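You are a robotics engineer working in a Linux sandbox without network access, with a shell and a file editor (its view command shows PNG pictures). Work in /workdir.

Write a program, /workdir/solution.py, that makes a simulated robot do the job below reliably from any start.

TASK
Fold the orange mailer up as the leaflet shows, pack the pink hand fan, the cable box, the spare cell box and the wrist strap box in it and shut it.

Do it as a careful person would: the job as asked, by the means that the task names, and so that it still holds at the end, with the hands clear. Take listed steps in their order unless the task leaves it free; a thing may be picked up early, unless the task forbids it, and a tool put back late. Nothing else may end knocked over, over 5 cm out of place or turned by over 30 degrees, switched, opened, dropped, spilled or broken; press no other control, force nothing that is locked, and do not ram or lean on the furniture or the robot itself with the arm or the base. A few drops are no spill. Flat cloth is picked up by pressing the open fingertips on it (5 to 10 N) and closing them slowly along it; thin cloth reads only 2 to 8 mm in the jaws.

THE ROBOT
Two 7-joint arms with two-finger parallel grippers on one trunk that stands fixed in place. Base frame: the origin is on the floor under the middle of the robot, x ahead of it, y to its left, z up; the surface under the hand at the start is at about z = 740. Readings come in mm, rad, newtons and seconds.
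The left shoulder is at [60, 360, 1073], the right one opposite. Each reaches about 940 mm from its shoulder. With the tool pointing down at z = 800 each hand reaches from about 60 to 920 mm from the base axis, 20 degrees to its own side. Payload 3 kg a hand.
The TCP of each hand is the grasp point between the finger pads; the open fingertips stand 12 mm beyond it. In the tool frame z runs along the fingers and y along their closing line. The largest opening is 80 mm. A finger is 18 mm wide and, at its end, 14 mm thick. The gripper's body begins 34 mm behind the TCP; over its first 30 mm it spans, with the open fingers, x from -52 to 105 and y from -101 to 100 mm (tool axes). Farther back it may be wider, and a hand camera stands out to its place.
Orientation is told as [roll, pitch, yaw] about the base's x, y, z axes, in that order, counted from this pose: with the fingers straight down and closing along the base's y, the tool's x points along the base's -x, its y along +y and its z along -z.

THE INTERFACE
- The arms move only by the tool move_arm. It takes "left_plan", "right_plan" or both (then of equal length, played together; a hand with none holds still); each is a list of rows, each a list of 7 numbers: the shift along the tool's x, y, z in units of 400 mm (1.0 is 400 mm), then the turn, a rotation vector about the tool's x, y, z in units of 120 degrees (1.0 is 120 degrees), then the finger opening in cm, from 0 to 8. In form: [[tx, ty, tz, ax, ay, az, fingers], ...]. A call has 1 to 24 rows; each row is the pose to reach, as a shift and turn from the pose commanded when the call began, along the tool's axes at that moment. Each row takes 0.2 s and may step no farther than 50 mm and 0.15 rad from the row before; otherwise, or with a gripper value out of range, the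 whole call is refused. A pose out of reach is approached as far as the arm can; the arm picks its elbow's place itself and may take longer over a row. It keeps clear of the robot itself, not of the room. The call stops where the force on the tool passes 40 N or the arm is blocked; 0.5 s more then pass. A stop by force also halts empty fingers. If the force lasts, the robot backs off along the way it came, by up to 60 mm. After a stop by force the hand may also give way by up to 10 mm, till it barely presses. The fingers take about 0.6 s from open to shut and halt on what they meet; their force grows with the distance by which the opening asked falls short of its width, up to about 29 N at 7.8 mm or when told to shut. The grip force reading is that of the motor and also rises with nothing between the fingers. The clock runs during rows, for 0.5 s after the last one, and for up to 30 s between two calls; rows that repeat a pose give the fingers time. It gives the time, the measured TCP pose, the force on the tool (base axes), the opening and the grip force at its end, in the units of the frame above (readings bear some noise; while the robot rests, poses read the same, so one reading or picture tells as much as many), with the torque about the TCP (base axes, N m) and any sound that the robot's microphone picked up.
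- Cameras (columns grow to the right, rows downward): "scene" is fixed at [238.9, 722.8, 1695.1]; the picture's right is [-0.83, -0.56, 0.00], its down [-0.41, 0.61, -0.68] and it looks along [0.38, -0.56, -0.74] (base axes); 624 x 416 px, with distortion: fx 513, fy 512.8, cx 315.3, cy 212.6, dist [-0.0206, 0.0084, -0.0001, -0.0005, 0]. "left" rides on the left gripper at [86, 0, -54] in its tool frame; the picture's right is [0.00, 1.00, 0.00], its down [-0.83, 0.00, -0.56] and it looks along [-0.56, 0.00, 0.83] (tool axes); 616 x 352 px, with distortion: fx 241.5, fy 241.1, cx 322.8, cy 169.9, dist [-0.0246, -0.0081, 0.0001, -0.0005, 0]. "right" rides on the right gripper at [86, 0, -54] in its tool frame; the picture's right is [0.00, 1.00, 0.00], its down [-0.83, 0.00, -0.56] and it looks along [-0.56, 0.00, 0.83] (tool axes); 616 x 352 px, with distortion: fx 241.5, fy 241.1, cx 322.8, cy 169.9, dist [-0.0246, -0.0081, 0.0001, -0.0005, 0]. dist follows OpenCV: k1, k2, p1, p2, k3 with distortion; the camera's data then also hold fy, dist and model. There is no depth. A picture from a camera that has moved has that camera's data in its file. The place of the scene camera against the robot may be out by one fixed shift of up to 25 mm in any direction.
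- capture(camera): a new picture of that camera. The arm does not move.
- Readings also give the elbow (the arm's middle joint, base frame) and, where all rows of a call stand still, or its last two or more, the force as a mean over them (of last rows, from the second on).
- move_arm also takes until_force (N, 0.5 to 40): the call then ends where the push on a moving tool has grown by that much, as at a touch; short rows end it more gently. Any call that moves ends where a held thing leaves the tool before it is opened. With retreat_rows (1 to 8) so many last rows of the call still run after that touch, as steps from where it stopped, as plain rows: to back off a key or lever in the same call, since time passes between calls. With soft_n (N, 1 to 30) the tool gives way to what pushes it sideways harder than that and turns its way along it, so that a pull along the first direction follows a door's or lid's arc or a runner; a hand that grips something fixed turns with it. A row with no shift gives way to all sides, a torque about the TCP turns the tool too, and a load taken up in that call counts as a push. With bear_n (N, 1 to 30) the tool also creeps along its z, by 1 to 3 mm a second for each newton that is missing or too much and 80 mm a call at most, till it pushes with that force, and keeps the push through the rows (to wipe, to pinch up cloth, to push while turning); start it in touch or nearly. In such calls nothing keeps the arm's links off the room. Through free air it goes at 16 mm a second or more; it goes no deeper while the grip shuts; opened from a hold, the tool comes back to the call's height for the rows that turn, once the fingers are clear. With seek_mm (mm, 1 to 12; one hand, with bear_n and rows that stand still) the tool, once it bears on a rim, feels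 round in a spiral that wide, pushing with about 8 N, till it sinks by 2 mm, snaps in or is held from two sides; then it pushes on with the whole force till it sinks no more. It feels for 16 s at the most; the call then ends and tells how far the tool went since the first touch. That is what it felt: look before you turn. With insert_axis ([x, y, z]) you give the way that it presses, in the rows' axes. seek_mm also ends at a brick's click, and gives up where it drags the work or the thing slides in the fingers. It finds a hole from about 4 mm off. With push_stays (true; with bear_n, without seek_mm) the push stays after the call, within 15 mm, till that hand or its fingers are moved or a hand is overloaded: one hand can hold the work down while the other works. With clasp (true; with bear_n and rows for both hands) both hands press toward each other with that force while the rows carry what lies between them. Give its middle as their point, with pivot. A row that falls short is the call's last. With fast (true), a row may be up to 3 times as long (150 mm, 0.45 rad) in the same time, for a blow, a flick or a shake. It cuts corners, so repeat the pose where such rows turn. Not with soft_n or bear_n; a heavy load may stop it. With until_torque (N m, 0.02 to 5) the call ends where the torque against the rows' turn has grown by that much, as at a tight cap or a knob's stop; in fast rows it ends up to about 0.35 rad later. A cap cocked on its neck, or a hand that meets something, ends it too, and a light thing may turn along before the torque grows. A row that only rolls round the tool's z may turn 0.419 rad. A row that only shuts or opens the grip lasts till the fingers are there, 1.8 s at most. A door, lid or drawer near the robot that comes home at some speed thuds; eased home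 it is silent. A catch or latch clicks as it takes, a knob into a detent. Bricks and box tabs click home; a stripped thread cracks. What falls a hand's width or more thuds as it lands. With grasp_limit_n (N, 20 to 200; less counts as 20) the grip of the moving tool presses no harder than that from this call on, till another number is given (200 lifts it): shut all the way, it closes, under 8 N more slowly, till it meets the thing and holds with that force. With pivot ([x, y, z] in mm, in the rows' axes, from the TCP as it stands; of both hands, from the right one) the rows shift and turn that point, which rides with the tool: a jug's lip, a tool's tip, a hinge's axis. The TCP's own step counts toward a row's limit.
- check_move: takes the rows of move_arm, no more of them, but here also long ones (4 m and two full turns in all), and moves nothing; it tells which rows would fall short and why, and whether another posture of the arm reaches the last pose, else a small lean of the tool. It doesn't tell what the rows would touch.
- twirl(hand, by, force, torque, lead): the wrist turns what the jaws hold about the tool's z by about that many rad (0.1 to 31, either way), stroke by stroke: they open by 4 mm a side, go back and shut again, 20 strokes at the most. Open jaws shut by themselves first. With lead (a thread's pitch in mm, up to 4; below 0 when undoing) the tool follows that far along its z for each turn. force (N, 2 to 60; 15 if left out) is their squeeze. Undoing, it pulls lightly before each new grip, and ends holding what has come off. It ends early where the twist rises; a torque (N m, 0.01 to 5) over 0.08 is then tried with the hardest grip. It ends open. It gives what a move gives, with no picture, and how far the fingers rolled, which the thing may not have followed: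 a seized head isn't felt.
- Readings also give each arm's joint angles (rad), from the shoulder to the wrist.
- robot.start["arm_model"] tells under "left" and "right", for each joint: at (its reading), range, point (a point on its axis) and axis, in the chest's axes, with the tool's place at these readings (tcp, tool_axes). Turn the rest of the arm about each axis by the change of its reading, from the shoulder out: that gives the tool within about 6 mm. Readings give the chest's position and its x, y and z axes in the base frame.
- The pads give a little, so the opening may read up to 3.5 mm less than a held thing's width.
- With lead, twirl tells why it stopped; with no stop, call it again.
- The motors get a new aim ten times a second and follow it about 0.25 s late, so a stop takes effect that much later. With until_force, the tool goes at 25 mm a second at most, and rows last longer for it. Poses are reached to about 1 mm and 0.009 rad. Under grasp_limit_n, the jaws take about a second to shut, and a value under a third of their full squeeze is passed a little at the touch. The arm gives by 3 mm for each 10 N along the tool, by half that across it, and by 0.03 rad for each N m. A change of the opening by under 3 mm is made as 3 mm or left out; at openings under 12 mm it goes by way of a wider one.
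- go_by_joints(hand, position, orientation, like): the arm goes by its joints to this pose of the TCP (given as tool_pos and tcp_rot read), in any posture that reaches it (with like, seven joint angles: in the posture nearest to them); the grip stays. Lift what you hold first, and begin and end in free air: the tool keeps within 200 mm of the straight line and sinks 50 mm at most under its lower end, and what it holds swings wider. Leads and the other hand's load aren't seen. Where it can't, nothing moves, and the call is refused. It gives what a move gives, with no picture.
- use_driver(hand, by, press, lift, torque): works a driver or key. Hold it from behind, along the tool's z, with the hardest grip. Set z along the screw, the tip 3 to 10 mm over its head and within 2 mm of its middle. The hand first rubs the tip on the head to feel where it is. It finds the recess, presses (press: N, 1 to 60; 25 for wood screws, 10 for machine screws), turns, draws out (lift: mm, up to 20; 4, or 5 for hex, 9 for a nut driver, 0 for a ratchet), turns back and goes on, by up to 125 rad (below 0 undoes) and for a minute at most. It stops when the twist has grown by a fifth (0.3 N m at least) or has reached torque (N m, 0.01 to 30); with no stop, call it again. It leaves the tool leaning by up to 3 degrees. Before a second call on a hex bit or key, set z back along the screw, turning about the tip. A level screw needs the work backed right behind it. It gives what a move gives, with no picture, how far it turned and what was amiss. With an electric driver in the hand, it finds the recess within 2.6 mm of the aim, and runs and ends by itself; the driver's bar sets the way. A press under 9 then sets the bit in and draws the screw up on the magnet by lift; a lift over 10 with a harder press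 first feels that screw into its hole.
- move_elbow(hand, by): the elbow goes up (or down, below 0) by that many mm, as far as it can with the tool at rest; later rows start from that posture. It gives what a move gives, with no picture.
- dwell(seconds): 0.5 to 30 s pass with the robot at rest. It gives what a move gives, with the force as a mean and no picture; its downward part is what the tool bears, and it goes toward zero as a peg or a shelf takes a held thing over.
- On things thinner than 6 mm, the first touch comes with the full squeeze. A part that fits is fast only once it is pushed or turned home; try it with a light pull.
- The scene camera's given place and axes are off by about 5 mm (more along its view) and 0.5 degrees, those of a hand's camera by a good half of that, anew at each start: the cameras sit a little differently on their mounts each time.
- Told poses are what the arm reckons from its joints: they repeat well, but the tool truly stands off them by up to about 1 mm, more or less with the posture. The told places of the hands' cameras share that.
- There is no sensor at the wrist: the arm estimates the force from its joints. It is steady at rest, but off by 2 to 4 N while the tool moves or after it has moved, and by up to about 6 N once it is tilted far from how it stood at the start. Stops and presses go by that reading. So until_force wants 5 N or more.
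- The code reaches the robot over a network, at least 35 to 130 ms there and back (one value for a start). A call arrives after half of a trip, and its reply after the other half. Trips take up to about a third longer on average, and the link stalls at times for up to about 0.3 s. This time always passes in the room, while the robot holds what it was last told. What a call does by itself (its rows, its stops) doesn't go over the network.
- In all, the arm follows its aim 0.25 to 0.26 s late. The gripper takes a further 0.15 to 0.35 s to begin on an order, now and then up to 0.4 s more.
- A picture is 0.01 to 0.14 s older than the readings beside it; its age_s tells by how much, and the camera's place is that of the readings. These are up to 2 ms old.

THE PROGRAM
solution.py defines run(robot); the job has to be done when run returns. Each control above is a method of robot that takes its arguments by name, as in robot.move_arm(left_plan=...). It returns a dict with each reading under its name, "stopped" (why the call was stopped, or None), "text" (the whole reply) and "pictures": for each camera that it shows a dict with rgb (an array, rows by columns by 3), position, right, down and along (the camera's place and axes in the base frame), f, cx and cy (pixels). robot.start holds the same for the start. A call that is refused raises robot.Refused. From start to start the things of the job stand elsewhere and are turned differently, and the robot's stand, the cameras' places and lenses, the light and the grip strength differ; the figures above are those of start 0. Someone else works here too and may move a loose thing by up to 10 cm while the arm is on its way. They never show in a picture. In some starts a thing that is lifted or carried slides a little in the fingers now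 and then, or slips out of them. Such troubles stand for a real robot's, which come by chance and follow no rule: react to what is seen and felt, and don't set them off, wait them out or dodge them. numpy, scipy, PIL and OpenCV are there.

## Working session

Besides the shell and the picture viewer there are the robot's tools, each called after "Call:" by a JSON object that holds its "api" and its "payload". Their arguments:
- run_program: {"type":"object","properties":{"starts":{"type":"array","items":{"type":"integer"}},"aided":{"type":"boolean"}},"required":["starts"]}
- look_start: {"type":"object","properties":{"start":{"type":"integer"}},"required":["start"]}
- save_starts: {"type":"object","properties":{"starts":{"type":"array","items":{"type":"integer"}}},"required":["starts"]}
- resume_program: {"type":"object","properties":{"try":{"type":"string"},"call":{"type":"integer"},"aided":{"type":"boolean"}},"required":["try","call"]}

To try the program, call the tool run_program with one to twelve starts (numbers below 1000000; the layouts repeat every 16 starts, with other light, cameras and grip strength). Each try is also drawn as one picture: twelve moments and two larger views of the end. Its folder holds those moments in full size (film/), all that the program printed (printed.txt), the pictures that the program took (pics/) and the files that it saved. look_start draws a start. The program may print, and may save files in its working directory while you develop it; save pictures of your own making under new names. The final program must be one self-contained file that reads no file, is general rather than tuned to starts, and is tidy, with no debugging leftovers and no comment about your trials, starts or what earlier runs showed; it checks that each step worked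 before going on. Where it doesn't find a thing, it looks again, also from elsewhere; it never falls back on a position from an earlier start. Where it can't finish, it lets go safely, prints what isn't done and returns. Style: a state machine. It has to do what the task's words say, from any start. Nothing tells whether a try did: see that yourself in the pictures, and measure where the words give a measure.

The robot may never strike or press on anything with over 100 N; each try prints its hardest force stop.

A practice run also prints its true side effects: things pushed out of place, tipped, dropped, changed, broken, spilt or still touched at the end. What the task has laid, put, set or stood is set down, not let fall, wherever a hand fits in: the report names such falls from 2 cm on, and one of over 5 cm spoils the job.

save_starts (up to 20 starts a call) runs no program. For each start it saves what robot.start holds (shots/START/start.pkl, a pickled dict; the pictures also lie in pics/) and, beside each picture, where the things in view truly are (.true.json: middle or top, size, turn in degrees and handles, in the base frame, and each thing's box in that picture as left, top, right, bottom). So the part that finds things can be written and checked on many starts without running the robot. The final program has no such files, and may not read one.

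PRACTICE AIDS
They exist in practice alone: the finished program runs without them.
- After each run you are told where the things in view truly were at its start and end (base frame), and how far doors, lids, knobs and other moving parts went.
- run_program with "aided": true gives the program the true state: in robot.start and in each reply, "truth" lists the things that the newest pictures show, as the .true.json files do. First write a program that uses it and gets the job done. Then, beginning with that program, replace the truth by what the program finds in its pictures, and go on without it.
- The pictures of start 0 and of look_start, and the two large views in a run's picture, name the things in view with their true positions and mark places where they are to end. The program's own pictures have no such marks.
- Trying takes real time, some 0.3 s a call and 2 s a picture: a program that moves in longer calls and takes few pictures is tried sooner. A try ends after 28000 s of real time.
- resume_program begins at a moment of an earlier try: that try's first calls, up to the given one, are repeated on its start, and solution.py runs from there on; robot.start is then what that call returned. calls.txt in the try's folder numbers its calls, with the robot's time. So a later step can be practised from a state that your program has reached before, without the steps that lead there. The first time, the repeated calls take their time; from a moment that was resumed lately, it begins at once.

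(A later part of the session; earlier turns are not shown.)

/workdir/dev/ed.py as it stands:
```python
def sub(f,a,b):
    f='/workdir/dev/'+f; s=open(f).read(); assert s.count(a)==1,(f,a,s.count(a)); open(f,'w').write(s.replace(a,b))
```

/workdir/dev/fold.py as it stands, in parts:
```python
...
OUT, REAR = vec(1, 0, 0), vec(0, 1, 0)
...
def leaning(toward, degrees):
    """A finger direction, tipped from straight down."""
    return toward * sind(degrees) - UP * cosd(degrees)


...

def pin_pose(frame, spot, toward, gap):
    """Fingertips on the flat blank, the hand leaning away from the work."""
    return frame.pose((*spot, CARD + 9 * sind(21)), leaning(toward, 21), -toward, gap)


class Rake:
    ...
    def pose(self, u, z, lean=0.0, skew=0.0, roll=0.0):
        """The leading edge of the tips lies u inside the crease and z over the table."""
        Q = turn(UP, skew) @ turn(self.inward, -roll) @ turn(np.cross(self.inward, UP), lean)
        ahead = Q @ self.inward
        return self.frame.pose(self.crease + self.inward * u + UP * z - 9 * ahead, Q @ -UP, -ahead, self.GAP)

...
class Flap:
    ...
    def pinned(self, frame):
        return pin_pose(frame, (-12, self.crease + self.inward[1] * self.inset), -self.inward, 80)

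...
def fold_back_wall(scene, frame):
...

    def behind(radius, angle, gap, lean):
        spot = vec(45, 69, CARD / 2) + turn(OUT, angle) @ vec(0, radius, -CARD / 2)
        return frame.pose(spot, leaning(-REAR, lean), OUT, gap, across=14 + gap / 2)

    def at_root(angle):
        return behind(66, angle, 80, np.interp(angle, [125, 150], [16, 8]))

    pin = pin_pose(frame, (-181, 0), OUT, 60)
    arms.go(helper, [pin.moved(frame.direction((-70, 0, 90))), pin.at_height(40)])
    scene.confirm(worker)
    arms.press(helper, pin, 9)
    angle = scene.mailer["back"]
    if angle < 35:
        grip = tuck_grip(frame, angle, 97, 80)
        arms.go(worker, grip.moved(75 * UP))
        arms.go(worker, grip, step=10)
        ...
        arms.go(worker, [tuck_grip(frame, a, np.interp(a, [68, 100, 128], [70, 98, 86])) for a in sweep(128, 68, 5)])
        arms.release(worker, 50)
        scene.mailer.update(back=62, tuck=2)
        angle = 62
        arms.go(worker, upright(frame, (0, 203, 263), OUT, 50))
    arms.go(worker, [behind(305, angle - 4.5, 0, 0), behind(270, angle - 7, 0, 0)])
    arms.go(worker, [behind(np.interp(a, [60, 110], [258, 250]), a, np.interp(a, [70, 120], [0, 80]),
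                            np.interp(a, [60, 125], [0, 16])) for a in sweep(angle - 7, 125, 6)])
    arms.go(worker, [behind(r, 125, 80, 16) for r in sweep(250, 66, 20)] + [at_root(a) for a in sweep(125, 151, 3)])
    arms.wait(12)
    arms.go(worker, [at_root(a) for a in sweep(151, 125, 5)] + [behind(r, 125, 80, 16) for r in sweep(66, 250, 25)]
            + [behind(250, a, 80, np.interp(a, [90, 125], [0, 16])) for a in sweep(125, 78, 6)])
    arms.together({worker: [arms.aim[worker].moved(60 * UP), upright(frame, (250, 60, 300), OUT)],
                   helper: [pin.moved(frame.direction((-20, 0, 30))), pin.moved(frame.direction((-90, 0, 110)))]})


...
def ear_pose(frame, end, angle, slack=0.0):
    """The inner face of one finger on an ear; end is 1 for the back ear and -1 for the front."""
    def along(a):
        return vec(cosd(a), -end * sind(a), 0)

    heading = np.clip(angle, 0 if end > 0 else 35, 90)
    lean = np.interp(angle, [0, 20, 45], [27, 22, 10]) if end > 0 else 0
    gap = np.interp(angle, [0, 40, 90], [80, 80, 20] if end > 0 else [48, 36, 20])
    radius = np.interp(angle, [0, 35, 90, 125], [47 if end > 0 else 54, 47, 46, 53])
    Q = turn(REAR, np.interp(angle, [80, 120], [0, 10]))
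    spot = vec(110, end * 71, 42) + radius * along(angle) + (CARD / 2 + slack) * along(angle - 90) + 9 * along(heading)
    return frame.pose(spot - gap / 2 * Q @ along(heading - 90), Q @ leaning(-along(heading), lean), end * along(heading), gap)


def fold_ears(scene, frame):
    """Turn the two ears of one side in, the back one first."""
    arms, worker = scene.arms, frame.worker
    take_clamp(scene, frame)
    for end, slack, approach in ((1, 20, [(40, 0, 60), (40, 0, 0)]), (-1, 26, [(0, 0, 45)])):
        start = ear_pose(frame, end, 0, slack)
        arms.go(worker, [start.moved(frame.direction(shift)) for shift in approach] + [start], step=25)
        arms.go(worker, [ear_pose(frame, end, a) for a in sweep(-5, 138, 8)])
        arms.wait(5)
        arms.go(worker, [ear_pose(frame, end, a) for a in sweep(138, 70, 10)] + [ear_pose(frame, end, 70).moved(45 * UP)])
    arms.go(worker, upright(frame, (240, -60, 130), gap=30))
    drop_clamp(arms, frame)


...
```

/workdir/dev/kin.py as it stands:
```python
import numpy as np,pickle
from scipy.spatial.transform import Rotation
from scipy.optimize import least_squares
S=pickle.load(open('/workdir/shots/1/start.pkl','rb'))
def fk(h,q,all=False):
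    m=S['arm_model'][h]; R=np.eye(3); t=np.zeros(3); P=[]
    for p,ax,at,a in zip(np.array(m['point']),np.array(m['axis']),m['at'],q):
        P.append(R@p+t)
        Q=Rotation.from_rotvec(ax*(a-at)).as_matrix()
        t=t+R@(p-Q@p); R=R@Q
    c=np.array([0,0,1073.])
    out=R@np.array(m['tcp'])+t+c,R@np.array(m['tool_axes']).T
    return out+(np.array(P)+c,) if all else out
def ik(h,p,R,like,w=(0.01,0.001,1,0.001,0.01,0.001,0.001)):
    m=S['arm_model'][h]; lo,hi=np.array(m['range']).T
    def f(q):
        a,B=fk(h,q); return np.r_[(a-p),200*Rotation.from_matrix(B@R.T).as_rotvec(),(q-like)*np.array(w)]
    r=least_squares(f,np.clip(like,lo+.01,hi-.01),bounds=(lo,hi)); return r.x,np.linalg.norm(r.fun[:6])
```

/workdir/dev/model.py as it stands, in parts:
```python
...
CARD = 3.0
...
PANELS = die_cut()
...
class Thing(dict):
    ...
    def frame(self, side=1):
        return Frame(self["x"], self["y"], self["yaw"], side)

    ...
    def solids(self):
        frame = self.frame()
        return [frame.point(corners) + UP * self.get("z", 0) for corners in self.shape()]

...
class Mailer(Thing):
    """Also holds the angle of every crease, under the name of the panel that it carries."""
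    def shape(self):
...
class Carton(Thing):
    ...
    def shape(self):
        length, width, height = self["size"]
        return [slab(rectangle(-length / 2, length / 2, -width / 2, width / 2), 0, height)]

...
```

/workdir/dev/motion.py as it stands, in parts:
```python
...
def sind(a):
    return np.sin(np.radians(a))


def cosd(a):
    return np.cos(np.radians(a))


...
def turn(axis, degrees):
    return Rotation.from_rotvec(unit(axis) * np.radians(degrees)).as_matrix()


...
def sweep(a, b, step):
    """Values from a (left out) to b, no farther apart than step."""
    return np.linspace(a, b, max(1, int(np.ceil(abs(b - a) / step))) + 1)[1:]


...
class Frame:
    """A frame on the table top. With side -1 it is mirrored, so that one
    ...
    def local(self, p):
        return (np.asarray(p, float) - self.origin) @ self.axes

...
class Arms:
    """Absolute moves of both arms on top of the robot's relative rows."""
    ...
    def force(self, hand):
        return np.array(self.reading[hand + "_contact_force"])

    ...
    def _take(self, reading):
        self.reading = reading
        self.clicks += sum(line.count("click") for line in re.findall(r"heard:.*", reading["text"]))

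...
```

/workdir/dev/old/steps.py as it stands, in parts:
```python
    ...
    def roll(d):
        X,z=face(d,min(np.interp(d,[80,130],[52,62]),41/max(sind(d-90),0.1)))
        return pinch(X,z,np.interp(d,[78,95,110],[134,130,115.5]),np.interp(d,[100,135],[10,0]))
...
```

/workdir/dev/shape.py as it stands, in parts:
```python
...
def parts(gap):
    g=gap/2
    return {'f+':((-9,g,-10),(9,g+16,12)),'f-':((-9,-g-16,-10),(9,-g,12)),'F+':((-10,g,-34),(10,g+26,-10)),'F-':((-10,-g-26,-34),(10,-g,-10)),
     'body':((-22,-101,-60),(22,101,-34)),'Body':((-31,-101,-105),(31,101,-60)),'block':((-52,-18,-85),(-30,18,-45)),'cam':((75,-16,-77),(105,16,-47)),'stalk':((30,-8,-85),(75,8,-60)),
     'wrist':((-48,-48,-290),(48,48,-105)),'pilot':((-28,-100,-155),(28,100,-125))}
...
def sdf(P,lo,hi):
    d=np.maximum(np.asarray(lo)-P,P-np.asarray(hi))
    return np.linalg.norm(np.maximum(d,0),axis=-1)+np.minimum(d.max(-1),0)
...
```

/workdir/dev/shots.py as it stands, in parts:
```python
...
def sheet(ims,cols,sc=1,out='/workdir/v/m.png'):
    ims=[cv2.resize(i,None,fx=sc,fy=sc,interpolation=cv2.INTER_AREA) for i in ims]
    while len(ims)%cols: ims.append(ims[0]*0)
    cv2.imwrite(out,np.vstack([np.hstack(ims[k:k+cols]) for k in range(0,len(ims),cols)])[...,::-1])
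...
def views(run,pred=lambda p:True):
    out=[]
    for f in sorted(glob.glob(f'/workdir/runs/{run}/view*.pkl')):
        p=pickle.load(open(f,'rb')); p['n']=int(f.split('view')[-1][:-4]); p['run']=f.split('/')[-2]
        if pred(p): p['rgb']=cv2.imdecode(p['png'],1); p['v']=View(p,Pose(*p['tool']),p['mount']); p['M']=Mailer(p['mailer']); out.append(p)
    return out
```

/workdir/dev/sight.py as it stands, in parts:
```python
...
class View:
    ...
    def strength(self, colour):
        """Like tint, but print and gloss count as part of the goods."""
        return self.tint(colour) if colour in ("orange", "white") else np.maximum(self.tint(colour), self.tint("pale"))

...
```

```bash
cd /workdir; for d in runs/06[45]*; do awk -v d=$d '/^## /{s=$3} /leant/{match($0,/!the [a-z]+ [a-z ]+ leant[^N]*N/); print d, s, $1, substr($0,RSTART,RLENGTH)}' $d/log.txt; done | cut -c6-120; grep -h "B=15[0-9]\|B=14[89]" runs/06[45]*/log.txt | grep -o "B=1.*" | tr '\n' ';'; grep -h -A1 -B2 "seen.* B=" runs/06[45]*/log.txt | grep -o " B=[0-9]* \|seen.*" | cut -c1-120
```

```text
064_start27 raise_back(1) 111 !the left forearm leant on something,up to 11 N
064_start27 raise_back(1) 114 !the left forearm leant on something,up to 12 N
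065_start34 raise_back(-1) 92 !the right forearm leant on something,up to 11 N
065_start34 raise_back(-1) 95 !the right forearm leant on something,up to 19 N
065_start34 raise_back(-1) 100 !the right forearm leant on something,up to 4 N
065_start38 raise_back(1) 93 !the left forearm leant on something,up to 8 N
065_start38 raise_back(1) 101 !the left forearm leant on something,up to 9 N
065_start47 raise_back(1) 96 !the left forearm leant on something,up to 12 N
065_start47 raise_back(1) 99 !the left forearm leant on something,up to 16 N
065_start47 raise_back(1) 104 !the left forearm leant on something,up to 6 N
065_start52 raise_back(1) 106 !the left forearm leant on something,up to 9 N
B=149 Lbe=-32 Rbe=-32 Rw=1 lid=0;B=150 Lbe=-38 Rbe=-38;seen 500,-11,-90 err -0.4,-0.0,-0.4 B=87/nan lid=-0/nan tuck=4/nan
seen 501,11,-91 err 0.8,-0.4,-0.5 B=85/nan lid=2/nan tuck=2/nan
seen 501,5,-90 err -0.1,0.8,0.1 B=85/nan lid=0/nan tuck=3/nan
seen 440,-73,-90 err -0.1,-0.0,0.5 B=0/nan lid=0/nan tuck=70/nan
seen 440,-73,-90 err -0.1,0.1,0.5 B=0/nan lid=0/nan tuck=70/nan
seen 440,-73,-90 err -0.3,0.0,0.5 B=0/nan lid=0/nan tuck=70/nan
 B=88 
seen 504,29,-91 agree 0.92 err 0.1,0.5,0.6 B=89/nan lid=-1/nan tuck=5/nan Rbe=0/-15 Lbe=0/-15
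seen 479,-19,-90 agree 0.94 err 0.4,0.5,-0.4 B=83/nan lid=6/nan tuck=2/nan
 B=85 
seen 498,-29,-90 agree 0.93 err -1.1,0.0,0.0 B=82/nan lid=6/nan tuck=2/nan
seen 500,2,-90 agree 0.94 err -0.4,2.3,0.2 B=84/nan lid=3/nan tuck=2/nan
 B=86 
seen 439,2,-90 agree 0.93 err -0.5,-0.4,0.3 B=86/nan lid=1/nan tuck=4/4
seen 499,2,-90 agree 0.94 err 0.3,0.8,0.3 B=84/nan lid=5/nan tuck=2/nan Rbe=0/-12 Lbe=0/-12
 B=89 
seen 456,-38,-88 agree 0.90 err 0.1,0.1,-0.5 B=82/nan lid=126/nan tuck=3/6 Rbe=0/-19 Lbe=0/-19
 B=86 
seen 440,-61,-90 agree 0.93 err 0.3,0.0,-0.6 B=87/nan lid=1/nan tuck=5/4 Rbe=0/-13 Lbe=0/-13
```

```bash
cd /workdir; cat > solution.py <<'E'
import sys
sys.path.insert(0,'/workdir/dev')
from job import *
import pickle
def run(robot):
    d=pickle.load(open('/workdir/runs/065_start34/state131.pkl','rb')); fr=d['scene']['mailer'].frame(-1)
    arms=Arms(robot); r=robot.start
    for h in HANDS: print(h,r[h+'_joint angles'],r[h+'_elbow'])
    def play(rows,options):
        plans={}
        for hand,poses in rows.items():
            a=arms.aim[hand]
            plans[hand+'_plan']=[np.r_[a.R.T@(b.p-a.p)/400,Rotation.from_matrix(a.R.T@b.R).as_rotvec()/np.radians(120),b.gap/10].tolist() for b in poses]
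        print(robot.check_move(**plans)['text'][:500])
    play({'left':[ear_pose(fr,1,a) for a in sweep(-5,138,8)]},{})
    for a in sweep(-5,138,8):
        try: arms.go('left',ear_pose(fr,1,a))
        except StepFailed as e: print(re.findall('.*out of reach.*',arms.reading['text']))
        print(round(a),arms.reading['left_joint angles'],arms.reading['left_elbow'],np.round(fr.local(arms.pose('left').p)))
E
grep -c . runs/065_start34/calls.txt; sed -n 138,141p runs/065_start34/calls.txt | cut -c1-200
```

```text
426
138 282.3 s move_arm
139 285.5 s move_arm
140 290.4 s move_arm
141 291.2 s move_arm
```

Call:
{"api": "resume_program", "payload": {"try": "065_start34", "call": 139, "aided": true}}

```text
start 34: the program ran to its end; ended at 305 s after 19 calls; force stops 0; side effects: sample box front is still touched; sample box left back ear is still touched; picture: runs/066_start34/film.png
truly, at the start (base frame, mm): orange mailer middle [527.0, -2.0, 741.0], turned -83.0 degrees; pink hand fan middle [553.0, 292.0, 765.0], turned 5.0 degrees; orange mailer inside top [531.0, -2.0, 743.0], turned -83.0 degrees; cable box middle [605.0, -384.0, 750.0], turned 115.0 degrees; spare cell box middle [510.0, -324.0, 752.0], turned -164.0 degrees; wrist strap box middle [711.0, -302.0, 749.0], turned 172.0 degrees; orange mailer left back ear middle [614.0, 151.0, 741.0], turned to 0.0 degrees (shut 90.0, open 0.0); orange mailer left outer wall middle [509.0, 148.0, 741.0], turned to 0.0 degrees (shut 90.0, open 0.0); orange mailer left lid wing middle [722.0, 154.0, 741.0], turned to 0.0 degrees (shut 90.0, open 0.0); orange mailer left wall top middle [503.0, 188.0, 741.0], turned to 0.0 degrees (shut 90.0, open 0.0); orange mailer left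 inner wall middle [498.0, 228.0, 741.0], turned to 0.0 degrees (shut 90.0, open 0.0); orange mailer back wall middle [633.0, 11.0, 741.0], turned to -0.0 degrees (shut 90.0, open 0.0); orange mailer lid middle [737.0, 24.0, 741.0], turned to 0.0 degrees (shut 90.0, open 0.0); orange mailer right inner wall middle [556.0, -232.0, 741.0], turned to 0.0 degrees (shut 90.0, open 0.0); orange mailer left front ear middle [405.0, 125.0, 741.0], turned to -0.0 degrees (shut 90.0, open 0.0); orange mailer right wall top middle [551.0, -192.0, 741.0], turned to 0.0 degrees (shut 90.0, open 0.0)
truly, at the end (base frame, mm): orange mailer middle [503.0, 30.0, 742.0], turned -91.0 degrees; pink hand fan middle [649.0, 386.0, 765.0], turned -20.0 degrees; orange mailer inside top [507.0, 29.0, 743.0], turned -91.0 degrees; cable box middle [605.0, -384.0, 750.0], turned 115.0 degrees; spare cell box middle [510.0, -324.0, 752.0], turned -164.0 degrees; wrist strap box middle [711.0, -302.0, 749.0], turned 172.0 degrees; orange mailer left back ear middle [545.0, 127.0, 778.0], turned to 111.2 degrees (shut 90.0, open 0.0); orange mailer right front ear middle [463.0, -85.0, 778.0], turned to 81.1 degrees (shut 90.0, open 0.0); orange mailer left outer wall middle [505.0, 180.0, 742.0], turned to 0.0 degrees (shut 90.0, open 0.0); orange mailer front wall middle [433.0, 31.0, 779.0], turned to 89.4 degrees (shut 90.0, open 0.0); orange mailer back wall middle [572.0, 28.0, 779.0], turned to 89.1 degrees (shut 90.0, open 0.0); orange mailer right outer wall middle [501.0, -121.0, 742.0], turned to 0.0 degrees (shut 90.0, open 0.0); orange mailer left front ear middle [430.0, 171.0, 778.0], turned to -10.4 degrees (shut 90.0, open 0.0); orange mailer right back ear middle [540.0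, -87.0, 778.0], turned to 79.0 degrees (shut 90.0, open 0.0); orange mailer left lid wing middle [576.0, 159.0, 885.0], turned to -1.0 degrees (shut 90.0, open 0.0); orange mailer left wall top middle [506.0, 221.0, 742.0], turned to 0.0 degrees (shut 90.0, open 0.0)
truly, parts that move: orange mailer left back ear turns from 90 (shut) to 0 (open) degrees: 0 at the start, -31.7 to 111.5 on the way, 111.2 at the end; orange mailer left outer wall turns from 90 (shut) to 0 (open) degrees: 0 at the start, 0 to 0.3 on the way, 0 at the end; orange mailer left lid wing turns from 90 (shut) to 0 (open) degrees: 0 at the start, -1 to 0.2 on the way, -1 at the end; orange mailer left wall top turns from 90 (shut) to 0 (open) degrees: 0 at the start, 0 to 0 on the way, 0 at the end; orange mailer left inner wall turns from 90 (shut) to 0 (open) degrees: 0 at the start, 0 to 0 on the way, -0 at the end; orange mailer back wall turns from 90 (shut) to 0 (open) degrees: -0 at the start, -0 to 149 on the way, 89.1 at the end; orange mailer lid turns from 90 (shut) to 0 (open) degrees: 0 at the start, -2.2 to 7.9 on the way, 0.7 at the end; orange mailer right inner wall turns from 90 (shut) to 0 (open) degrees: 0 at the start, 0 to 0.1 on the way, 0 at the end
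946, 0.243, -1.019] [205.0, 209.0, 1324.1] [122.   6.  54.]
59 [1.3, 0.574, -0.719, 2.36, 1.197, 0.375, -1.014] [171.9, 159.0, 1305.1] [116.   8.  54.]
['left hand out of reach, approached as far as the arm can: row 1 (row 1: the arm would meet the other arm; short by 3.0 mm and 0.087 rad)']
66 [1.314, 0.583, -0.728, 2.356, 1.189, 0.375, -0.951] [170.2, 156.0, 1303.1] [115.   8.  54.]
['left hand out of reach, approached as far as the arm can: row 1 (row 1: the arm would meet the other arm; short by 4.0 mm and 0.122 rad)']
74 [1.314, 0.583, -0.728, 2.358, 1.189, 0.374, -0.951] [170.2, 156.0, 1303.1] [115.   8.  54.]
['left hand out of reach, approached as far as the arm can: row 1 (row 1: the arm would meet the other arm; short by 4.0 mm and 0.122 rad)']
82 [1.316, 0.583, -0.728, 2.356, 1.187, 0.374, -0.948] [170.2, 156.0, 1303.1] [115.   8.  54.]
['left hand out of reach, approached as far as the arm can: row 2 (row 2: the arm would meet the other arm; short by 3.0 mm and 0.105 rad)']
90 [1.442, 0.663, -0.846, 2.337, 1.269, 0.45, -0.824] [152.0, 132.1, 1288.2] [111.   9.  55.]
['left hand out of reach, approached as far as the arm can: row 1 (row 1: the arm would meet the other arm; short by 5.0 mm and 0.122 rad)']
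98 [1.44, 0.663, -0.845, 2.339, 1.269, 0.449, -0.826] [152.0, 132.1, 1288.2] [111.  10.  55.]
['left hand out of reach, approached as far as the arm can: row 1 (row 1: the arm would meet the other arm; short by 7.0 mm and 0.122 rad)']
106 [1.44, 0.663, -0.845, 2.339, 1.269, 0.449, -0.826] [152.0, 132.1, 1288.2] [111.  10.  55.]
['left hand out of reach, approached as far as the arm can: row 2 (row 2: the arm would meet the other arm; short by 3.0 mm and 0.035 rad)']
114 [1.435, 0.661, -0.827, 2.314, 1.323, 0.459, -0.648] [153.1, 132.0, 1288.0] [95. 12. 55.]
['left hand out of reach, approached as far as the arm can: row 2 (row 2: the arm would meet the other arm; short by 12.0 mm and 0.105 rad)']
122 [1.428, 0.66, -0.813, 2.304, 1.361, 0.454, -0.604] [153.1, 132.0, 1288.0] [87. 13. 55.]
['left hand out of reach, approached as far as the arm can: row 1 (row 1: the arm would meet the other arm; short by 19.0 mm and 0.105 rad)']
130 [1.428, 0.66, -0.813, 2.304, 1.36, 0.454, -0.604] [153.1, 132.0, 1288.0] [87. 13. 55.]
['left hand out of reach, approached as far as the arm can: row 1 (row 1: the arm would meet the other arm; short by 24.0 mm and 0.105 rad)']
138 [1.428, 0.661, -0.813, 2.3, 1.354, 0.459, -0.597] [154.0, 131.8, 1288.0] [86. 13. 55.]
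```

```bash
cd /workdir; head -14 runs/066_start34/printed.txt | cut -c1-500; cd dev; python - <<'E'
from kin import *
import re
L=open('/workdir/runs/066_start34/printed.txt').read().split('\n')
qr=eval(re.search(r'\[.*?\]',L[1]).group(0))
np.set_printoptions(suppress=True,precision=0)
print(fk('right',qr,True)[2]); print(fk('left',[1.314, 0.583, -0.728, 2.356, 1.189, 0.375, -0.951],True)[2])
E
```

```text
left [0.298, 0.463, -0.038, 2.255, 1.045, 0.553, -2.269] [266.2, 300.0, 1319.0]
right [1.141, 0.433, -0.363, 2.424, 0.85, 0.305, -1.548] [170.9, -187.9, 1326.9]
left hand would fall short: row 9, 10, 11, 12, 13, 14, 15, 17, 18 (row 9: the arm would meet the other arm; short by 3.0 mm and 0.087 rad; another posture of the arm reaches the last pose)
3 [0.305, 0.422, -0.014, 2.33, 1.114, 0.492, -2.269] [255.1, 299.0, 1327.9] [170.  29.  53.]
11 [0.34, 0.407, 0.003, 2.363, 1.183, 0.398, -2.173] [248.9, 292.9, 1331.1] [163.  22.  53.]
19 [0.384, 0.4, 0.017, 2.386, 1.237, 0.305, -2.049] [244.0, 283.9, 1332.1] [155.  15.  54.]
27 [0.464, 0.401, 0.0, 2.403, 1.197, 0.215, -1.829] [237.9, 270.9, 1331.8] [146.  10.  53.]
35 [0.595, 0.403, -0.091, 2.421, 1.052, 0.178, -1.496] [230.0, 254.1, 1331.0] [137.   6.  54.]
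43 [0.77, 0.415, -0.241, 2.428, 0.878, 0.195, -1.145] [218.2, 234.1, 1330.1] [128.   5.  54.]
51 [0.963, 0.454, -0.412, 2.403, 0.946, 0.243, -1.019] [205.0, 209.0, 1324.1] [122.   6.  54.]
59 [1.3, 0.574, -0.719, 2.36, 1.197, 0.375, -1.014] [171.9, 159.0, 1305.1] [116.   8.  54.]
['left hand out of reach, approached as far as the arm can: row 1 (row 1: the arm would meet the other arm; short by 3.0 mm and 0.087 rad)']
66 [1.314, 0.583, -0.728, 2.356, 1.189, 0.375, -0.951] [170.2, 156.0, 1303.1] [115.   8.  54.]
['left hand out of reach, approached as far as the arm can: row 1 (row 1: the arm would meet the other arm; short by 4.0 mm and 0.122 rad)']
[[  60. -360. 1073.]
 [  60. -360. 1073.]
 [ 115. -239. 1360.]
 [ 171. -188. 1327.]
 [ 343.  -82.  991.]
 [ 343.  -82.  991.]
 [ 432.  -68.  886.]]
[[  60.  360. 1073.]
 [  60.  360. 1073.]
 [ 104.  192. 1337.]
 [ 170.  156. 1303.]
 [ 405.  126.  989.]
 [ 405.  126.  989.]
 [ 500.  153.  893.]]
```

```bash
cd /workdir; cat > solution.py <<'E'
import sys
sys.path.insert(0,'/workdir/dev')
from job import *
import pickle
def run(robot):
    d=pickle.load(open('/workdir/runs/065_start34/state131.pkl','rb')); fr=d['scene']['mailer'].frame(-1)
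    arms=Arms(robot); r=robot.start
    def show(a): print(a,arms.reading['left_joint angles'],np.round(fr.local(arms.pose('left').p),1),np.round(arms.force('left')),np.round(arms.force('right')),arms.reading['clock'])
    for a in sweep(-5,138,8):
        try: arms.go('left',ear_pose(fr,1,a))
        except StepFailed as e:
            show('short'); arms._take(robot.move_elbow(hand='left',by=80)); show('elbow'); print([l for l in arms.reading['text'].split('\n') if not l.startswith(('left_','right_','chest','clock'))][:3])
        if a>55: show(round(a))
E

```

```text
(no output)
```

Call:
{"api": "resume_program", "payload": {"try": "065_start34", "call": 139, "aided": false}}

```text
start 34: the program ran to its end; ended at 314 s after 28 calls; force stops 0; side effects: sample box front is still touched; sample box left back ear is still touched; picture: runs/067_start34/film.png
truly, at the start (base frame, mm): orange mailer middle [527.0, -2.0, 741.0], turned -83.0 degrees; pink hand fan middle [553.0, 292.0, 765.0], turned 5.0 degrees; orange mailer inside top [531.0, -2.0, 743.0], turned -83.0 degrees; cable box middle [605.0, -384.0, 750.0], turned 115.0 degrees; spare cell box middle [510.0, -324.0, 752.0], turned -164.0 degrees; wrist strap box middle [711.0, -302.0, 749.0], turned 172.0 degrees; orange mailer left back ear middle [614.0, 151.0, 741.0], turned to 0.0 degrees (shut 90.0, open 0.0); orange mailer left outer wall middle [509.0, 148.0, 741.0], turned to 0.0 degrees (shut 90.0, open 0.0); orange mailer left lid wing middle [722.0, 154.0, 741.0], turned to 0.0 degrees (shut 90.0, open 0.0); orange mailer left wall top middle [503.0, 188.0, 741.0], turned to 0.0 degrees (shut 90.0, open 0.0); orange mailer left inner wall middle [498.0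, 228.0, 741.0], turned to 0.0 degrees (shut 90.0, open 0.0); orange mailer back wall middle [633.0, 11.0, 741.0], turned to -0.0 degrees (shut 90.0, open 0.0); orange mailer lid middle [737.0, 24.0, 741.0], turned to 0.0 degrees (shut 90.0, open 0.0); orange mailer right inner wall middle [556.0, -232.0, 741.0], turned to 0.0 degrees (shut 90.0, open 0.0); orange mailer left front ear middle [405.0, 125.0, 741.0], turned to -0.0 degrees (shut 90.0, open 0.0); orange mailer right wall top middle [551.0, -192.0, 741.0], turned to 0.0 degrees (shut 90.0, open 0.0)
truly, at the end (base frame, mm): orange mailer middle [503.0, 29.0, 742.0], turned -91.0 degrees; pink hand fan middle [649.0, 386.0, 765.0], turned -20.0 degrees; orange mailer inside top [507.0, 29.0, 743.0], turned -91.0 degrees; cable box middle [605.0, -384.0, 750.0], turned 115.0 degrees; spare cell box middle [510.0, -324.0, 752.0], turned -164.0 degrees; wrist strap box middle [711.0, -302.0, 749.0], turned 172.0 degrees; orange mailer left back ear middle [544.0, 130.0, 778.0], turned to 106.5 degrees (shut 90.0, open 0.0); orange mailer right front ear middle [463.0, -85.0, 778.0], turned to 81.1 degrees (shut 90.0, open 0.0); orange mailer left outer wall middle [505.0, 180.0, 742.0], turned to 0.0 degrees (shut 90.0, open 0.0); orange mailer front wall middle [433.0, 30.0, 779.0], turned to 89.3 degrees (shut 90.0, open 0.0); orange mailer left front ear middle [430.0, 171.0, 778.0], turned to -10.4 degrees (shut 90.0, open 0.0); orange mailer right outer wall middle [500.0, -122.0, 742.0], turned to 0.0 degrees (shut 90.0, open 0.0); orange mailer back wall middle [572.0, 28.0, 779.0], turned to 89.6 degrees (shut 90.0, open 0.0); orange mailer right back ear middle [539.0, -87.0, 778.0], turned to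 79.0 degrees (shut 90.0, open 0.0); orange mailer left lid wing middle [575.0, 159.0, 885.0], turned to -0.8 degrees (shut 90.0, open 0.0); orange mailer left wall top middle [506.0, 221.0, 742.0], turned to 0.0 degrees (shut 90.0, open 0.0)
truly, parts that move: orange mailer left back ear turns from 90 (shut) to 0 (open) degrees: 0 at the start, -13.8 to 106.5 on the way, 106.5 at the end; orange mailer left outer wall turns from 90 (shut) to 0 (open) degrees: 0 at the start, 0 to 0 on the way, 0 at the end; orange mailer left lid wing turns from 90 (shut) to 0 (open) degrees: 0 at the start, -0.8 to 0.2 on the way, -0.8 at the end; orange mailer left wall top turns from 90 (shut) to 0 (open) degrees: 0 at the start, 0 to 0 on the way, 0 at the end; orange mailer left inner wall turns from 90 (shut) to 0 (open) degrees: 0 at the start, 0 to 0 on the way, -0 at the end; orange mailer back wall turns from 90 (shut) to 0 (open) degrees: -0 at the start, -0 to 91.2 on the way, 89.6 at the end; orange mailer lid turns from 90 (shut) to 0 (open) degrees: 0 at the start, 0 to 0 on the way, 0 at the end; orange mailer right inner wall turns from 90 (shut) to 0 (open) degrees: 0 at the start, 0 to 0 on the way, 0 at the end
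.  1. 22.] 303.8
['left hand out of reach, approached as far as the arm can: row 1']
90 [1.443, 0.663, -0.845, 2.339, 1.274, 0.443, -0.829] [111.4  10.   54.4] [2. 2. 1.] [ 1.  1. 22.] 303.8
short [1.443, 0.663, -0.845, 2.339, 1.274, 0.443, -0.829] [111.4  10.   54.4] [2. 2. 2.] [ 1.  0. 23.] 304.6
elbow [1.443, 0.663, -0.845, 2.339, 1.274, 0.443, -0.829] [111.4   9.9  54.4] [2. 2. 1.] [ 2.  1. 21.] 305.5
['left hand out of reach, approached as far as the arm can: row 1']
98 [1.443, 0.663, -0.845, 2.339, 1.274, 0.443, -0.829] [111.4   9.9  54.4] [2. 2. 1.] [ 2.  1. 21.] 305.5
short [1.443, 0.663, -0.845, 2.339, 1.274, 0.443, -0.829] [111.4   9.9  54.4] [2. 2. 2.] [ 1.  0. 22.] 306.3
elbow [1.443, 0.663, -0.845, 2.339, 1.274, 0.443, -0.829] [111.4  10.   54.4] [2. 2. 1.] [ 2.  1. 21.] 307.2
['left hand out of reach, approached as far as the arm can: row 1']
106 [1.443, 0.663, -0.845, 2.339, 1.274, 0.443, -0.829] [111.4  10.   54.4] [2. 2. 1.] [ 2.  1. 21.] 307.2
short [1.428, 0.66, -0.819, 2.311, 1.349, 0.459, -0.621] [92.3 12.  54.5] [2. 2. 0.] [ 1.  1. 20.] 308.4
elbow [1.428, 0.66, -0.819, 2.311, 1.349, 0.459, -0.623] [92.4 11.8 54.5] [2. 2. 0.] [ 2.  1. 20.] 309.3
['left hand out of reach, approached as far as the arm can: row 1']
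114 [1.428, 0.66, -0.819, 2.311, 1.349, 0.459, -0.623] [92.4 11.8 54.5] [2. 2. 0.] [ 2.  1. 20.] 309.3
short [1.431, 0.661, -0.82, 2.309, 1.347, 0.457, -0.609] [91.2 12.1 54.8] [2. 1. 1.] [ 2.  1. 21.] 310.1
elbow [1.431, 0.661, -0.82, 2.309, 1.347, 0.457, -0.609] [91.2 12.1 54.8] [2. 1. 0.] [ 2.  1. 20.] 311.0
['left hand out of reach, approached as far as the arm can: row 1']
122 [1.431, 0.661, -0.82, 2.309, 1.347, 0.457, -0.609] [91.2 12.1 54.8] [2. 1. 0.] [ 2.  1. 20.] 311.0
short [1.431, 0.661, -0.82, 2.309, 1.347, 0.457, -0.609] [91.2 12.  54.8] [2. 1. 1.] [ 2.  1. 21.] 311.8
elbow [1.431, 0.661, -0.82, 2.309, 1.347, 0.457, -0.609] [91.2 12.  54.8] [2. 1. 1.] [ 1.  1. 21.] 312.6
['left hand out of reach, approached as far as the arm can: row 1']
130 [1.431, 0.661, -0.82, 2.309, 1.347, 0.457, -0.609] [91.2 12.  54.8] [2. 1. 1.] [ 1.  1. 21.] 312.6
short [1.431, 0.661, -0.82, 2.307, 1.344, 0.457, -0.606] [90.1 12.3 55. ] [1. 2. 0.] [ 2.  1. 20.] 313.4
elbow [1.431, 0.661, -0.82, 2.307, 1.346, 0.457, -0.606] [90.1 12.2 55. ] [1. 2. 1.] [ 2.  1. 20.] 314.3
['left hand out of reach, approached as far as the arm can: row 1']
138 [1.431, 0.661, -0.82, 2.307, 1.346, 0.457, -0.606] [90.1 12.2 55. ] [1. 2. 1.] [ 2.  1. 20.] 314.3
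```

```bash
cd /workdir/dev
python - <<'E'
from ed import sub
sub('fold.py','''    lean = np.interp(angle, [0, 20, 45], [27, 22, 10]) if end > 0 else 0
''','''    roll = np.interp(angle, [0, 20, 45, 80, 120], [27, 22, 15, 13, 11] if end > 0 else [0, 0, 0, 0, 10])
''')
sub('fold.py','''    Q = turn(REAR, np.interp(angle, [80, 120], [0, 10]))
''','''    Q = turn(OUT, np.interp(angle, [0, 30], [0, 8]) * (end > 0)) @ turn(REAR, roll)
''')
sub('fold.py','''Q @ leaning(-along(heading), lean), end * along(heading), gap)''','''Q @ -UP, Q @ along(heading) * end, gap)''')
sub('fold.py','''((1, 20, [(40, 0, 60), (40, 0, 0)]), (-1, 26, [(0, 0, 45)])):''','''((1, 34, [(40, 0, 60), (40, 0, 0)]), (-1, 26, [(0, 0, 45)])):''')
sub('fold.py','''        arms.go(worker, [ear_pose(frame, end, a) for a in sweep(-5, 138, 8)])
''','''        arms.go(worker, [ear_pose(frame, end, a) for a in sweep(-5, 138, 8)], step=13)
''')
sub('fold.py','''def pin_pose(frame, spot, toward, gap):''','''def pin_pose(frame, spot, toward, lean, gap):''')
sub('fold.py','''CARD + 9 * sind(21)), leaning(toward, 21), -toward, gap)''','''CARD + 9 * sind(lean)), leaning(toward, lean), -toward, gap)''')
sub('fold.py','''-self.inward, 80)''','''-self.inward, 21, 80)''')
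sub('fold.py','''pin_pose(frame, (-181, 0), OUT, 60)''','''pin_pose(frame, (-181, 0), OUT, 26, 60)''')
E
cat > t9.py <<'E'
from shots import *
from job import *
import shape,kin
def old(frame, end, angle, slack=0.0):
    def along(a): return vec(cosd(a), -end * sind(a), 0)
    heading = np.clip(angle, 0 if end > 0 else 35, 90)
    lean = np.interp(angle, [0, 20, 45], [27, 22, 10]) if end > 0 else 0
    gap = np.interp(angle, [0, 40, 90], [80, 80, 20] if end > 0 else [48, 36, 20])
    radius = np.interp(angle, [0, 35, 90, 125], [47 if end > 0 else 54, 47, 46, 53])
    Q = turn(REAR, np.interp(angle, [80, 120], [0, 10]))
    spot = vec(110, end * 71, 42) + radius * along(angle) + (CARD / 2 + slack) * along(angle - 90) + 9 * along(heading)
    return frame.pose(spot - gap / 2 * Q @ along(heading - 90), Q @ leaning(-along(heading), lean), end * along(heading), gap)
def pan(M,names):
    out={}
    for n,S in zip(PANELS,M.solids()):
        if n in names:
            k=len(S)//2; ring=(S[:k]+S[k:])/2; E=np.vstack([a+(b-a)*np.linspace(0,1,25)[:,None] for a,b in zip(ring,np.roll(ring,-1,0))]); c=ring.mean(0)
            out[n]=np.vstack([c+(E-c)*t for t in np.linspace(0.1,1,8)])
    return out
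def clr(p,P):
    return min((shape.sdf((Q-p.p)@p.R,lo,hi).min()-1.5,n,str(k)) for k,Q in P.items() for n,(lo,hi) in shape.parts(p.gap).items() if n!='pilot')
if __name__=='__main__':
  for x,y in((440,60),(503,29)):
    M=Mailer(dict.fromkeys(PANELS,0.0),x=x,y=y,yaw=-90,front=90,back=85,tuck=5); fr=M.frame(-1); P=pan(M,['lid','tuck','back','front',('wing',-1),('front ear',-1)])
    for a in (0,12,24,36,48,60,75,90,110,138):
        o=f'{a:4d}'
        for f in(old,ear_pose):
            p=f(fr,1,a,34 if a==0 else 0); q,e=kin.ik('left',p.p,p.R,np.array([.5,.4,0,2.3,.5,.4,-1.5])); c=clr(p,P); o+=f' | J5 {q[4]:5.2f} J6 {q[5]:.2f} {c[0]:4.0f} {c[1]:6s}{c[2][:10]:10s}'
        print(o)
E
python t9.py
```

```text
   0 | J5  1.14 J6 0.51   -7 block ('wing', - | J5  1.14 J6 0.51   -7 block ('wing', -
  12 | J5  1.42 J6 0.35    7 Body  ('wing', - | J5  1.33 J6 0.39    7 Body  ('wing', -
  24 | J5  1.55 J6 0.22    4 body  ('front ea | J5  1.47 J6 0.29    9 body  ('front ea
  36 | J5  1.39 J6 0.09    4 body  front      | J5  1.53 J6 0.20   10 F-    ('front ea
  48 | J5  0.87 J6 0.04    5 body  front      | J5  1.45 J6 0.15   12 body  front     
  60 | J5  0.57 J6 -0.01    6 body  front      | J5  1.40 J6 0.13   14 cam   ('front ea
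  75 | J5 -0.68 J6 0.02   10 cam   front      | J5  1.34 J6 0.12   11 cam   ('front ea
  90 | J5 -0.71 J6 0.03    8 cam   front      | J5  1.28 J6 0.11   12 cam   ('front ea
 110 | J5  0.93 J6 -0.01    8 cam   front      | J5  1.19 J6 0.08    9 cam   front     
 138 | J5  1.06 J6 0.03    5 cam   front      | J5  1.01 J6 0.08    7 block lid       
   0 | J5  1.02 J6 0.54   -7 block ('wing', - | J5  1.02 J6 0.54   -7 block ('wing', -
  12 | J5  1.24 J6 0.37    7 Body  ('wing', - | J5  1.17 J6 0.41    7 Body  ('wing', -
  24 | J5  1.28 J6 0.23    4 body  ('front ea | J5  1.25 J6 0.30    9 body  ('front ea
  36 | J5  0.97 J6 0.12    4 body  front      | J5  1.24 J6 0.22   10 F-    ('front ea
  48 | J5  0.40 J6 0.11    5 body  front      | J5  1.11 J6 0.17   12 body  front     
  60 | J5  0.12 J6 0.09    6 body  front      | J5  1.04 J6 0.16   14 cam   ('front ea
  75 | J5 -0.26 J6 0.11   10 cam   front      | J5  0.96 J6 0.16   11 cam   ('front ea
  90 | J5 -0.29 J6 0.12    8 cam   front      | J5  0.89 J6 0.15   12 cam   ('front ea
 110 | J5  0.33 J6 0.06    8 cam   front      | J5  0.77 J6 0.13    9 cam   front     
 138 | J5  0.55 J6 0.09    5 cam   front      | J5  0.62 J6 0.15    7 block lid       
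```

```bash
cd /workdir; for d in runs/06[245]*; do awk -v d=$d '/^## .*turn_ears/{n=0; on=1} on{n++} on&&n==8{print substr(d,6),$0; on=0}' $d/log.txt; done | cut -c1-130
```

```text
062_start25 130  r[171.1,50.4,53.1]F[-1,0,0]g78 
062_start25 155  l[-172.4,53.7,52.4]F[-1,2,0]g80 M[480,-50,741]-90t0 
062_start26 101  r[172.9,53.2,52.8]F[3,2,0]g80 
062_start26 108  l[-300.7,14.4,271.5]F[1,0,1]g80 r[305.5,25.6,270.7]F[-2,2,1]g80  rJ3=-1.34
062_start26 119  r[172.0,52.0,52.3]F[1,1,-1]g80 
062_start26 143  l[-172.7,52.1,52.9]F[1,1,1]g80 
062_start26 153  l[-304.5,12.8,271.6]F[1,0,1]g80 r[300.7,24.3,271.8]F[0,1,-1]g80  lJ3=-2.33
062_start26 164  l[-172.8,49.4,53.3]F[1,1,0]g80 
062_start32 118  r[172.2,51.2,52.9]F[0,3,0]g80 
062_start32 142  l[-171.6,50.5,53.0]F[0,0,0]g80 
062_start32 149  l[-303.0,25.7,270.7]F[0,0,1]g80 r[303.4,14.5,272.0]F[-2,1,0]g80  lJ3=-2.30
062_start32 160  l[-171.0,54.3,52.9]F[0,0,0]g80 
062_start33 117  r[172.2,48.1,52.8]F[1,1,1]g80 
062_start33 141  l[-171.1,54.4,54.0]F[1,2,1]g80 
064_start27 134  r[173.2,51.5,52.2]F[1,4,1]g79 
064_start27 158  l[-172.2,49.7,52.6]F[-1,-1,0]g80 Lbe=-10
064_start28 143  r[173.3,50.6,53.0]F[1,1,1]g80 
064_start28 167  l[-172.7,51.0,51.7]F[-1,0,0]g80 Lbe=-10
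064_start29 140  r[169.9,53.9,52.3]F[2,1,-1]g78  rJ3=-2.31
064_start29 165  l[-172.7,54.3,51.6]F[1,-2,1]g80 
065_start34 115  r[171.9,51.4,52.9]F[1,0,-1]g80 
065_start34 139  l[-171.8,53.7,53.3]F[-1,2,2]g80 Lbe=-14
065_start34 146  l[-302.7,16.7,271.2]F[-1,0,0]g80 r[303.8,26.5,271.9]F[1,1,0]g80  lJ3=-2.35
065_start34 157  l[-171.2,50.9,52.9]F[-2,1,0]g80 
065_start35 135  r[171.4,51.7,53.0]F[0,1,1]g79 
065_start35 160  l[-171.3,54.9,52.6]F[1,2,0]g80 
065_start37 134  r[171.5,51.4,53.0]F[3,4,0]g79 
065_start37 159  l[-172.5,54.3,53.2]F[0,2,-2]g80 
065_start38 116  r[170.5,53.8,52.8]F[1,0,-1]g79 
065_start38 140  l[-183.2,41.7,53.4]F[-10,3,2]g80 M[505,-1,741]-92t0 Lbe=-14
065_start38 164  l[-173.7,52.6,52.5]F[0,2,1]g80 
065_start38 171  l[-305.2,22.6,271.5]F[1,0,1]g80 r[301.1,13.2,271.1]F[-2,1,-1]g80  lJ3=-2.33
065_start38 182  l[-173.9,51.8,52.4]F[-1,1,0]g80 M[502,0,741]-89t0 
065_start39 119  r[171.3,53.2,52.5]F[0,0,1]g79 
065_start39 144  l[-172.5,50.6,52.5]F[2,0,2]g80 
065_start43 116  r[170.3,52.7,52.9]F[0,0,0]g80 
065_start43 141  l[-172.5,54.6,52.6]F[-1,-2,1]g80 
065_start47 119  r[182.2,36.0,53.1]F[8,1,2]g80 M[463,-33,741]-85t0 Rbe=-11
065_start47 143  r[177.4,41.0,52.6]F[5,1,-3]g80 M[461,-33,741]-86t0 Rbe=-6 Rw=19
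065_start47 168  l[-177.3,54.4,55.1]F[-9,5,1]g80 Lbe=-30 Lw=-2
065_start52 126  r[172.5,48.8,53.4]F[1,1,0]g79 
065_start52 151  l[-172.6,51.4,52.4]F[-1,1,1]g80 
```

```bash
cd /workdir/dev; python - <<'E'
from ed import sub
sub('fold.py','heading = np.clip(angle, 0 if end > 0 else 35, 90)','heading = np.clip(angle, -18 if end > 0 else 35, 90)')
sub('fold.py','''    for end, slack, approach in ((1, 34, [(40, 0, 60), (40, 0, 0)]), (-1, 26, [(0, 0, 45)])):
        start = ear_pose(frame, end, 0, slack)
''','''    for end, angle, slack, approach in ((1, -18, 16, [(40, 0, 60), (40, 0, 0)]), (-1, 0, 26, [(0, 0, 45)])):
        start = ear_pose(frame, end, angle, slack)
''')
sub('fold.py','for a in sweep(-5, 138, 8)], step=13)','for a in sweep(angle - 5, 138, 8)], step=13)')
sub('fold.py','[27, 22, 15, 13, 11]','[27, 22, 16, 15, 13]')
sub('fold.py','np.interp(angle, [0, 30], [0, 8])','np.interp(angle, [0, 30], [0, 7])')
sub('fold.py','sweep(125, 151, 3)','sweep(125, 150, 3)')
sub('fold.py','sweep(151, 125, 5)','sweep(150, 125, 5)')
E
sed -i 's/for a in (0,12/for a in (-18,-10,0,12/; s/34 if a==0/16 if a==-18/; s/((440,60),(503,29))/((440,60),)/' t9.py; python t9.py
```

```text
 -18 | J5  1.16 J6 0.50   -3 block ('wing', - | J5  1.15 J6 0.51    3 wrist ('wing', -
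 -10 | J5  1.20 J6 0.49    6 wrist ('wing', - | J5  1.20 J6 0.49    6 wrist ('wing', -
   0 | J5  1.22 J6 0.49    8 wrist ('wing', - | J5  1.22 J6 0.49    8 wrist ('wing', -
  12 | J5  1.42 J6 0.35    7 Body  ('wing', - | J5  1.32 J6 0.39    7 Body  ('wing', -
  24 | J5  1.55 J6 0.22    4 body  ('front ea | J5  1.43 J6 0.30    8 Body  ('wing', -
  36 | J5  1.39 J6 0.09    4 body  front      | J5  1.48 J6 0.22   10 F-    ('front ea
  48 | J5  0.87 J6 0.04    5 body  front      | J5  1.41 J6 0.18   15 body  front     
  60 | J5  0.57 J6 -0.01    6 body  front      | J5  1.38 J6 0.17   15 cam   ('front ea
  75 | J5 -0.68 J6 0.02   10 cam   front      | J5  1.35 J6 0.16   12 cam   ('front ea
  90 | J5 -0.71 J6 0.03    8 cam   front      | J5  1.31 J6 0.15   13 cam   ('front ea
 110 | J5  0.93 J6 -0.01    8 cam   front      | J5  1.24 J6 0.13   10 cam   front     
 138 | J5  1.06 J6 0.03    5 cam   front      | J5  1.11 J6 0.12    6 block lid       
```

```bash
cd /workdir/dev; cat > t9.py <<'E'
from shots import *
ims=[]
for run,ns in (('065_start47',(110,111)),('065_start47',(184,185))):
  P=views(run,lambda p:p['n'] in ns)
  for p in P:
    v=p['v']; ims+=[v.rgb.astype(np.uint8)[:260,120:500],np.dstack([(v.strength('orange')*255).astype(np.uint8)]*3)[:260,120:500]]
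sheet(ims,4)
E
python t9.py
```

```text
(no output)
```

View /workdir/v/m.png

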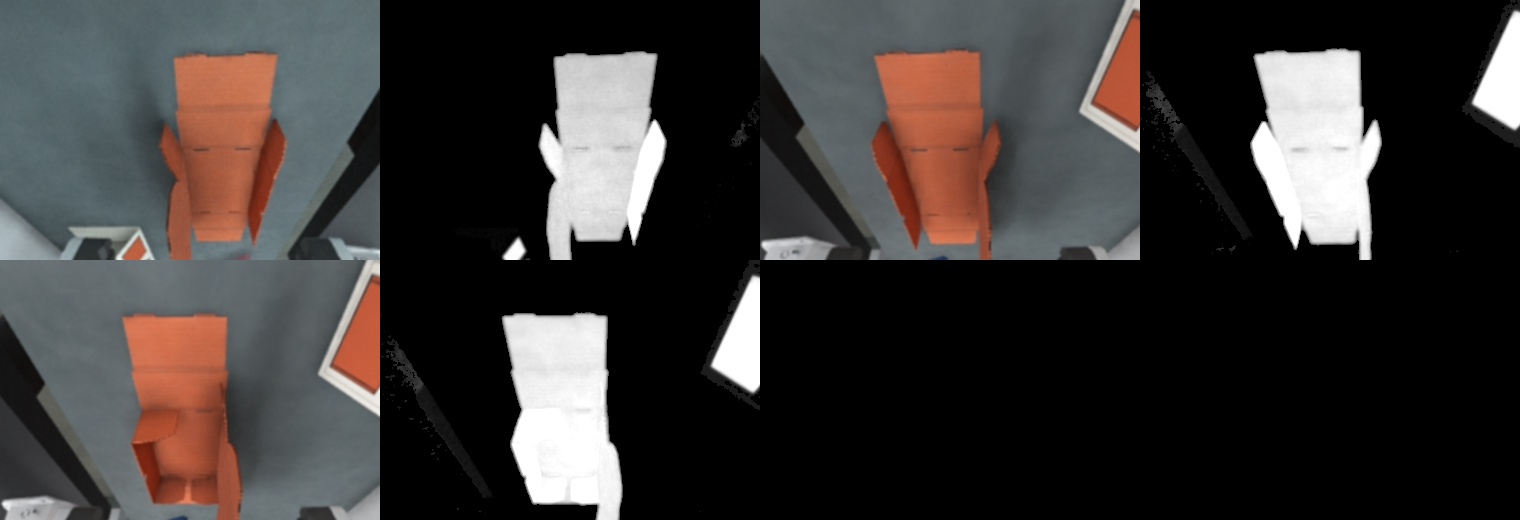

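```bash
cd /workdir/dev; cat > t9.py <<'E'
from job import *
import kin
for x,y in((470,-110),(470,0),(470,60),(500,0)):
  for spot,l in (((300,20,260),15),((300,-90,260),15),((280,-80,230),15),((280,-100,200),15)):
    o=f'{x,y} {spot}'
    for s in SIDES:
        f=Frame(x,y,-90,s); p=f.pose(spot,leaning(-OUT,l),OUT,80); q,e=kin.ik(f.worker,p.p,p.R,np.array([.2,.2,0,2.3,.2,.8,-1.5])); o+=f' {np.round(q,2).tolist()} {e:.0f}'
    print(o)
E
python t9.py
```

```text
(470, -110) (300, 20, 260) [-0.21, -0.23, -0.0, 2.49, 0.31, 0.96, -1.97] 0 [0.3, -0.21, 0.0, 2.5, 0.35, 0.81, -1.5] 0
(470, -110) (300, -90, 260) [-0.28, -0.59, -0.0, 2.79, 0.29, 1.03, -2.02] 0 [0.4, -0.56, 0.0, 2.81, 0.33, 0.82, -1.39] 0
(470, -110) (280, -80, 230) [-0.21, -0.52, -0.0, 2.83, 0.33, 0.91, -1.99] 0 [0.45, -0.43, 0.0, 2.8, 0.37, 0.69, -1.4] 0
(470, -110) (280, -100, 200) [-0.21, -0.52, -0.0, 2.91, 0.35, 0.83, -2.03] 0 [0.49, -0.41, 0.0, 2.88, 0.42, 0.59, -1.42] 0
(470, 0) (300, 20, 260) [0.05, -0.27, -0.0, 2.54, 0.34, 0.89, -1.74] 0 [0.05, -0.27, -0.0, 2.54, 0.34, 0.89, -1.74] 0
(470, 0) (300, -90, 260) [0.06, -0.65, -0.0, 2.85, 0.32, 0.95, -1.7] 0 [0.06, -0.65, -0.0, 2.85, 0.32, 0.95, -1.7] 0
(470, 0) (280, -80, 230) [0.13, -0.54, -0.0, 2.86, 0.36, 0.82, -1.68] 0 [0.13, -0.54, -0.0, 2.86, 0.36, 0.82, -1.68] 0
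(470, 0) (280, -100, 200) [0.16, -0.54, -0.0, 2.95, 0.4, 0.73, -1.71] 0 [0.16, -0.54, -0.0, 2.95, 0.4, 0.73, -1.71] 0
(470, 60) (300, 20, 260) [0.19, -0.25, -0.0, 2.52, 0.35, 0.84, -1.61] 0 [-0.09, -0.26, -0.0, 2.52, 0.33, 0.93, -1.87] 0
(470, 60) (300, -90, 260) [0.25, -0.62, -0.0, 2.84, 0.33, 0.88, -1.53] 0 [-0.13, -0.64, -0.0, 2.83, 0.31, 1.0, -1.88] 0
(470, 60) (280, -80, 230) [0.32, -0.49, -0.0, 2.84, 0.37, 0.75, -1.52] 0 [-0.05, -0.55, -0.0, 2.86, 0.34, 0.87, -1.85] 0
(470, 60) (280, -100, 200) [0.35, -0.49, -0.0, 2.93, 0.41, 0.65, -1.54] 0 [-0.05, -0.55, -0.0, 2.95, 0.37, 0.79, -1.89] 0
(500, 0) (300, 20, 260) [0.05, -0.17, -0.0, 2.44, 0.34, 0.89, -1.74] 0 [0.05, -0.18, -0.0, 2.44, 0.34, 0.89, -1.74] 0
(500, 0) (300, -90, 260) [0.06, -0.53, -0.0, 2.77, 0.33, 0.92, -1.72] 0 [0.06, -0.53, -0.0, 2.77, 0.33, 0.92, -1.72] 0
(500, 0) (280, -80, 230) [0.13, -0.43, -0.0, 2.78, 0.37, 0.8, -1.7] 0 [0.13, -0.43, -0.0, 2.78, 0.37, 0.8, -1.7] 0
(500, 0) (280, -100, 200) [0.15, -0.43, -0.0, 2.86, 0.41, 0.71, -1.74] 0 [0.15, -0.43, -0.0, 2.86, 0.41, 0.71, -1.74] 0
```

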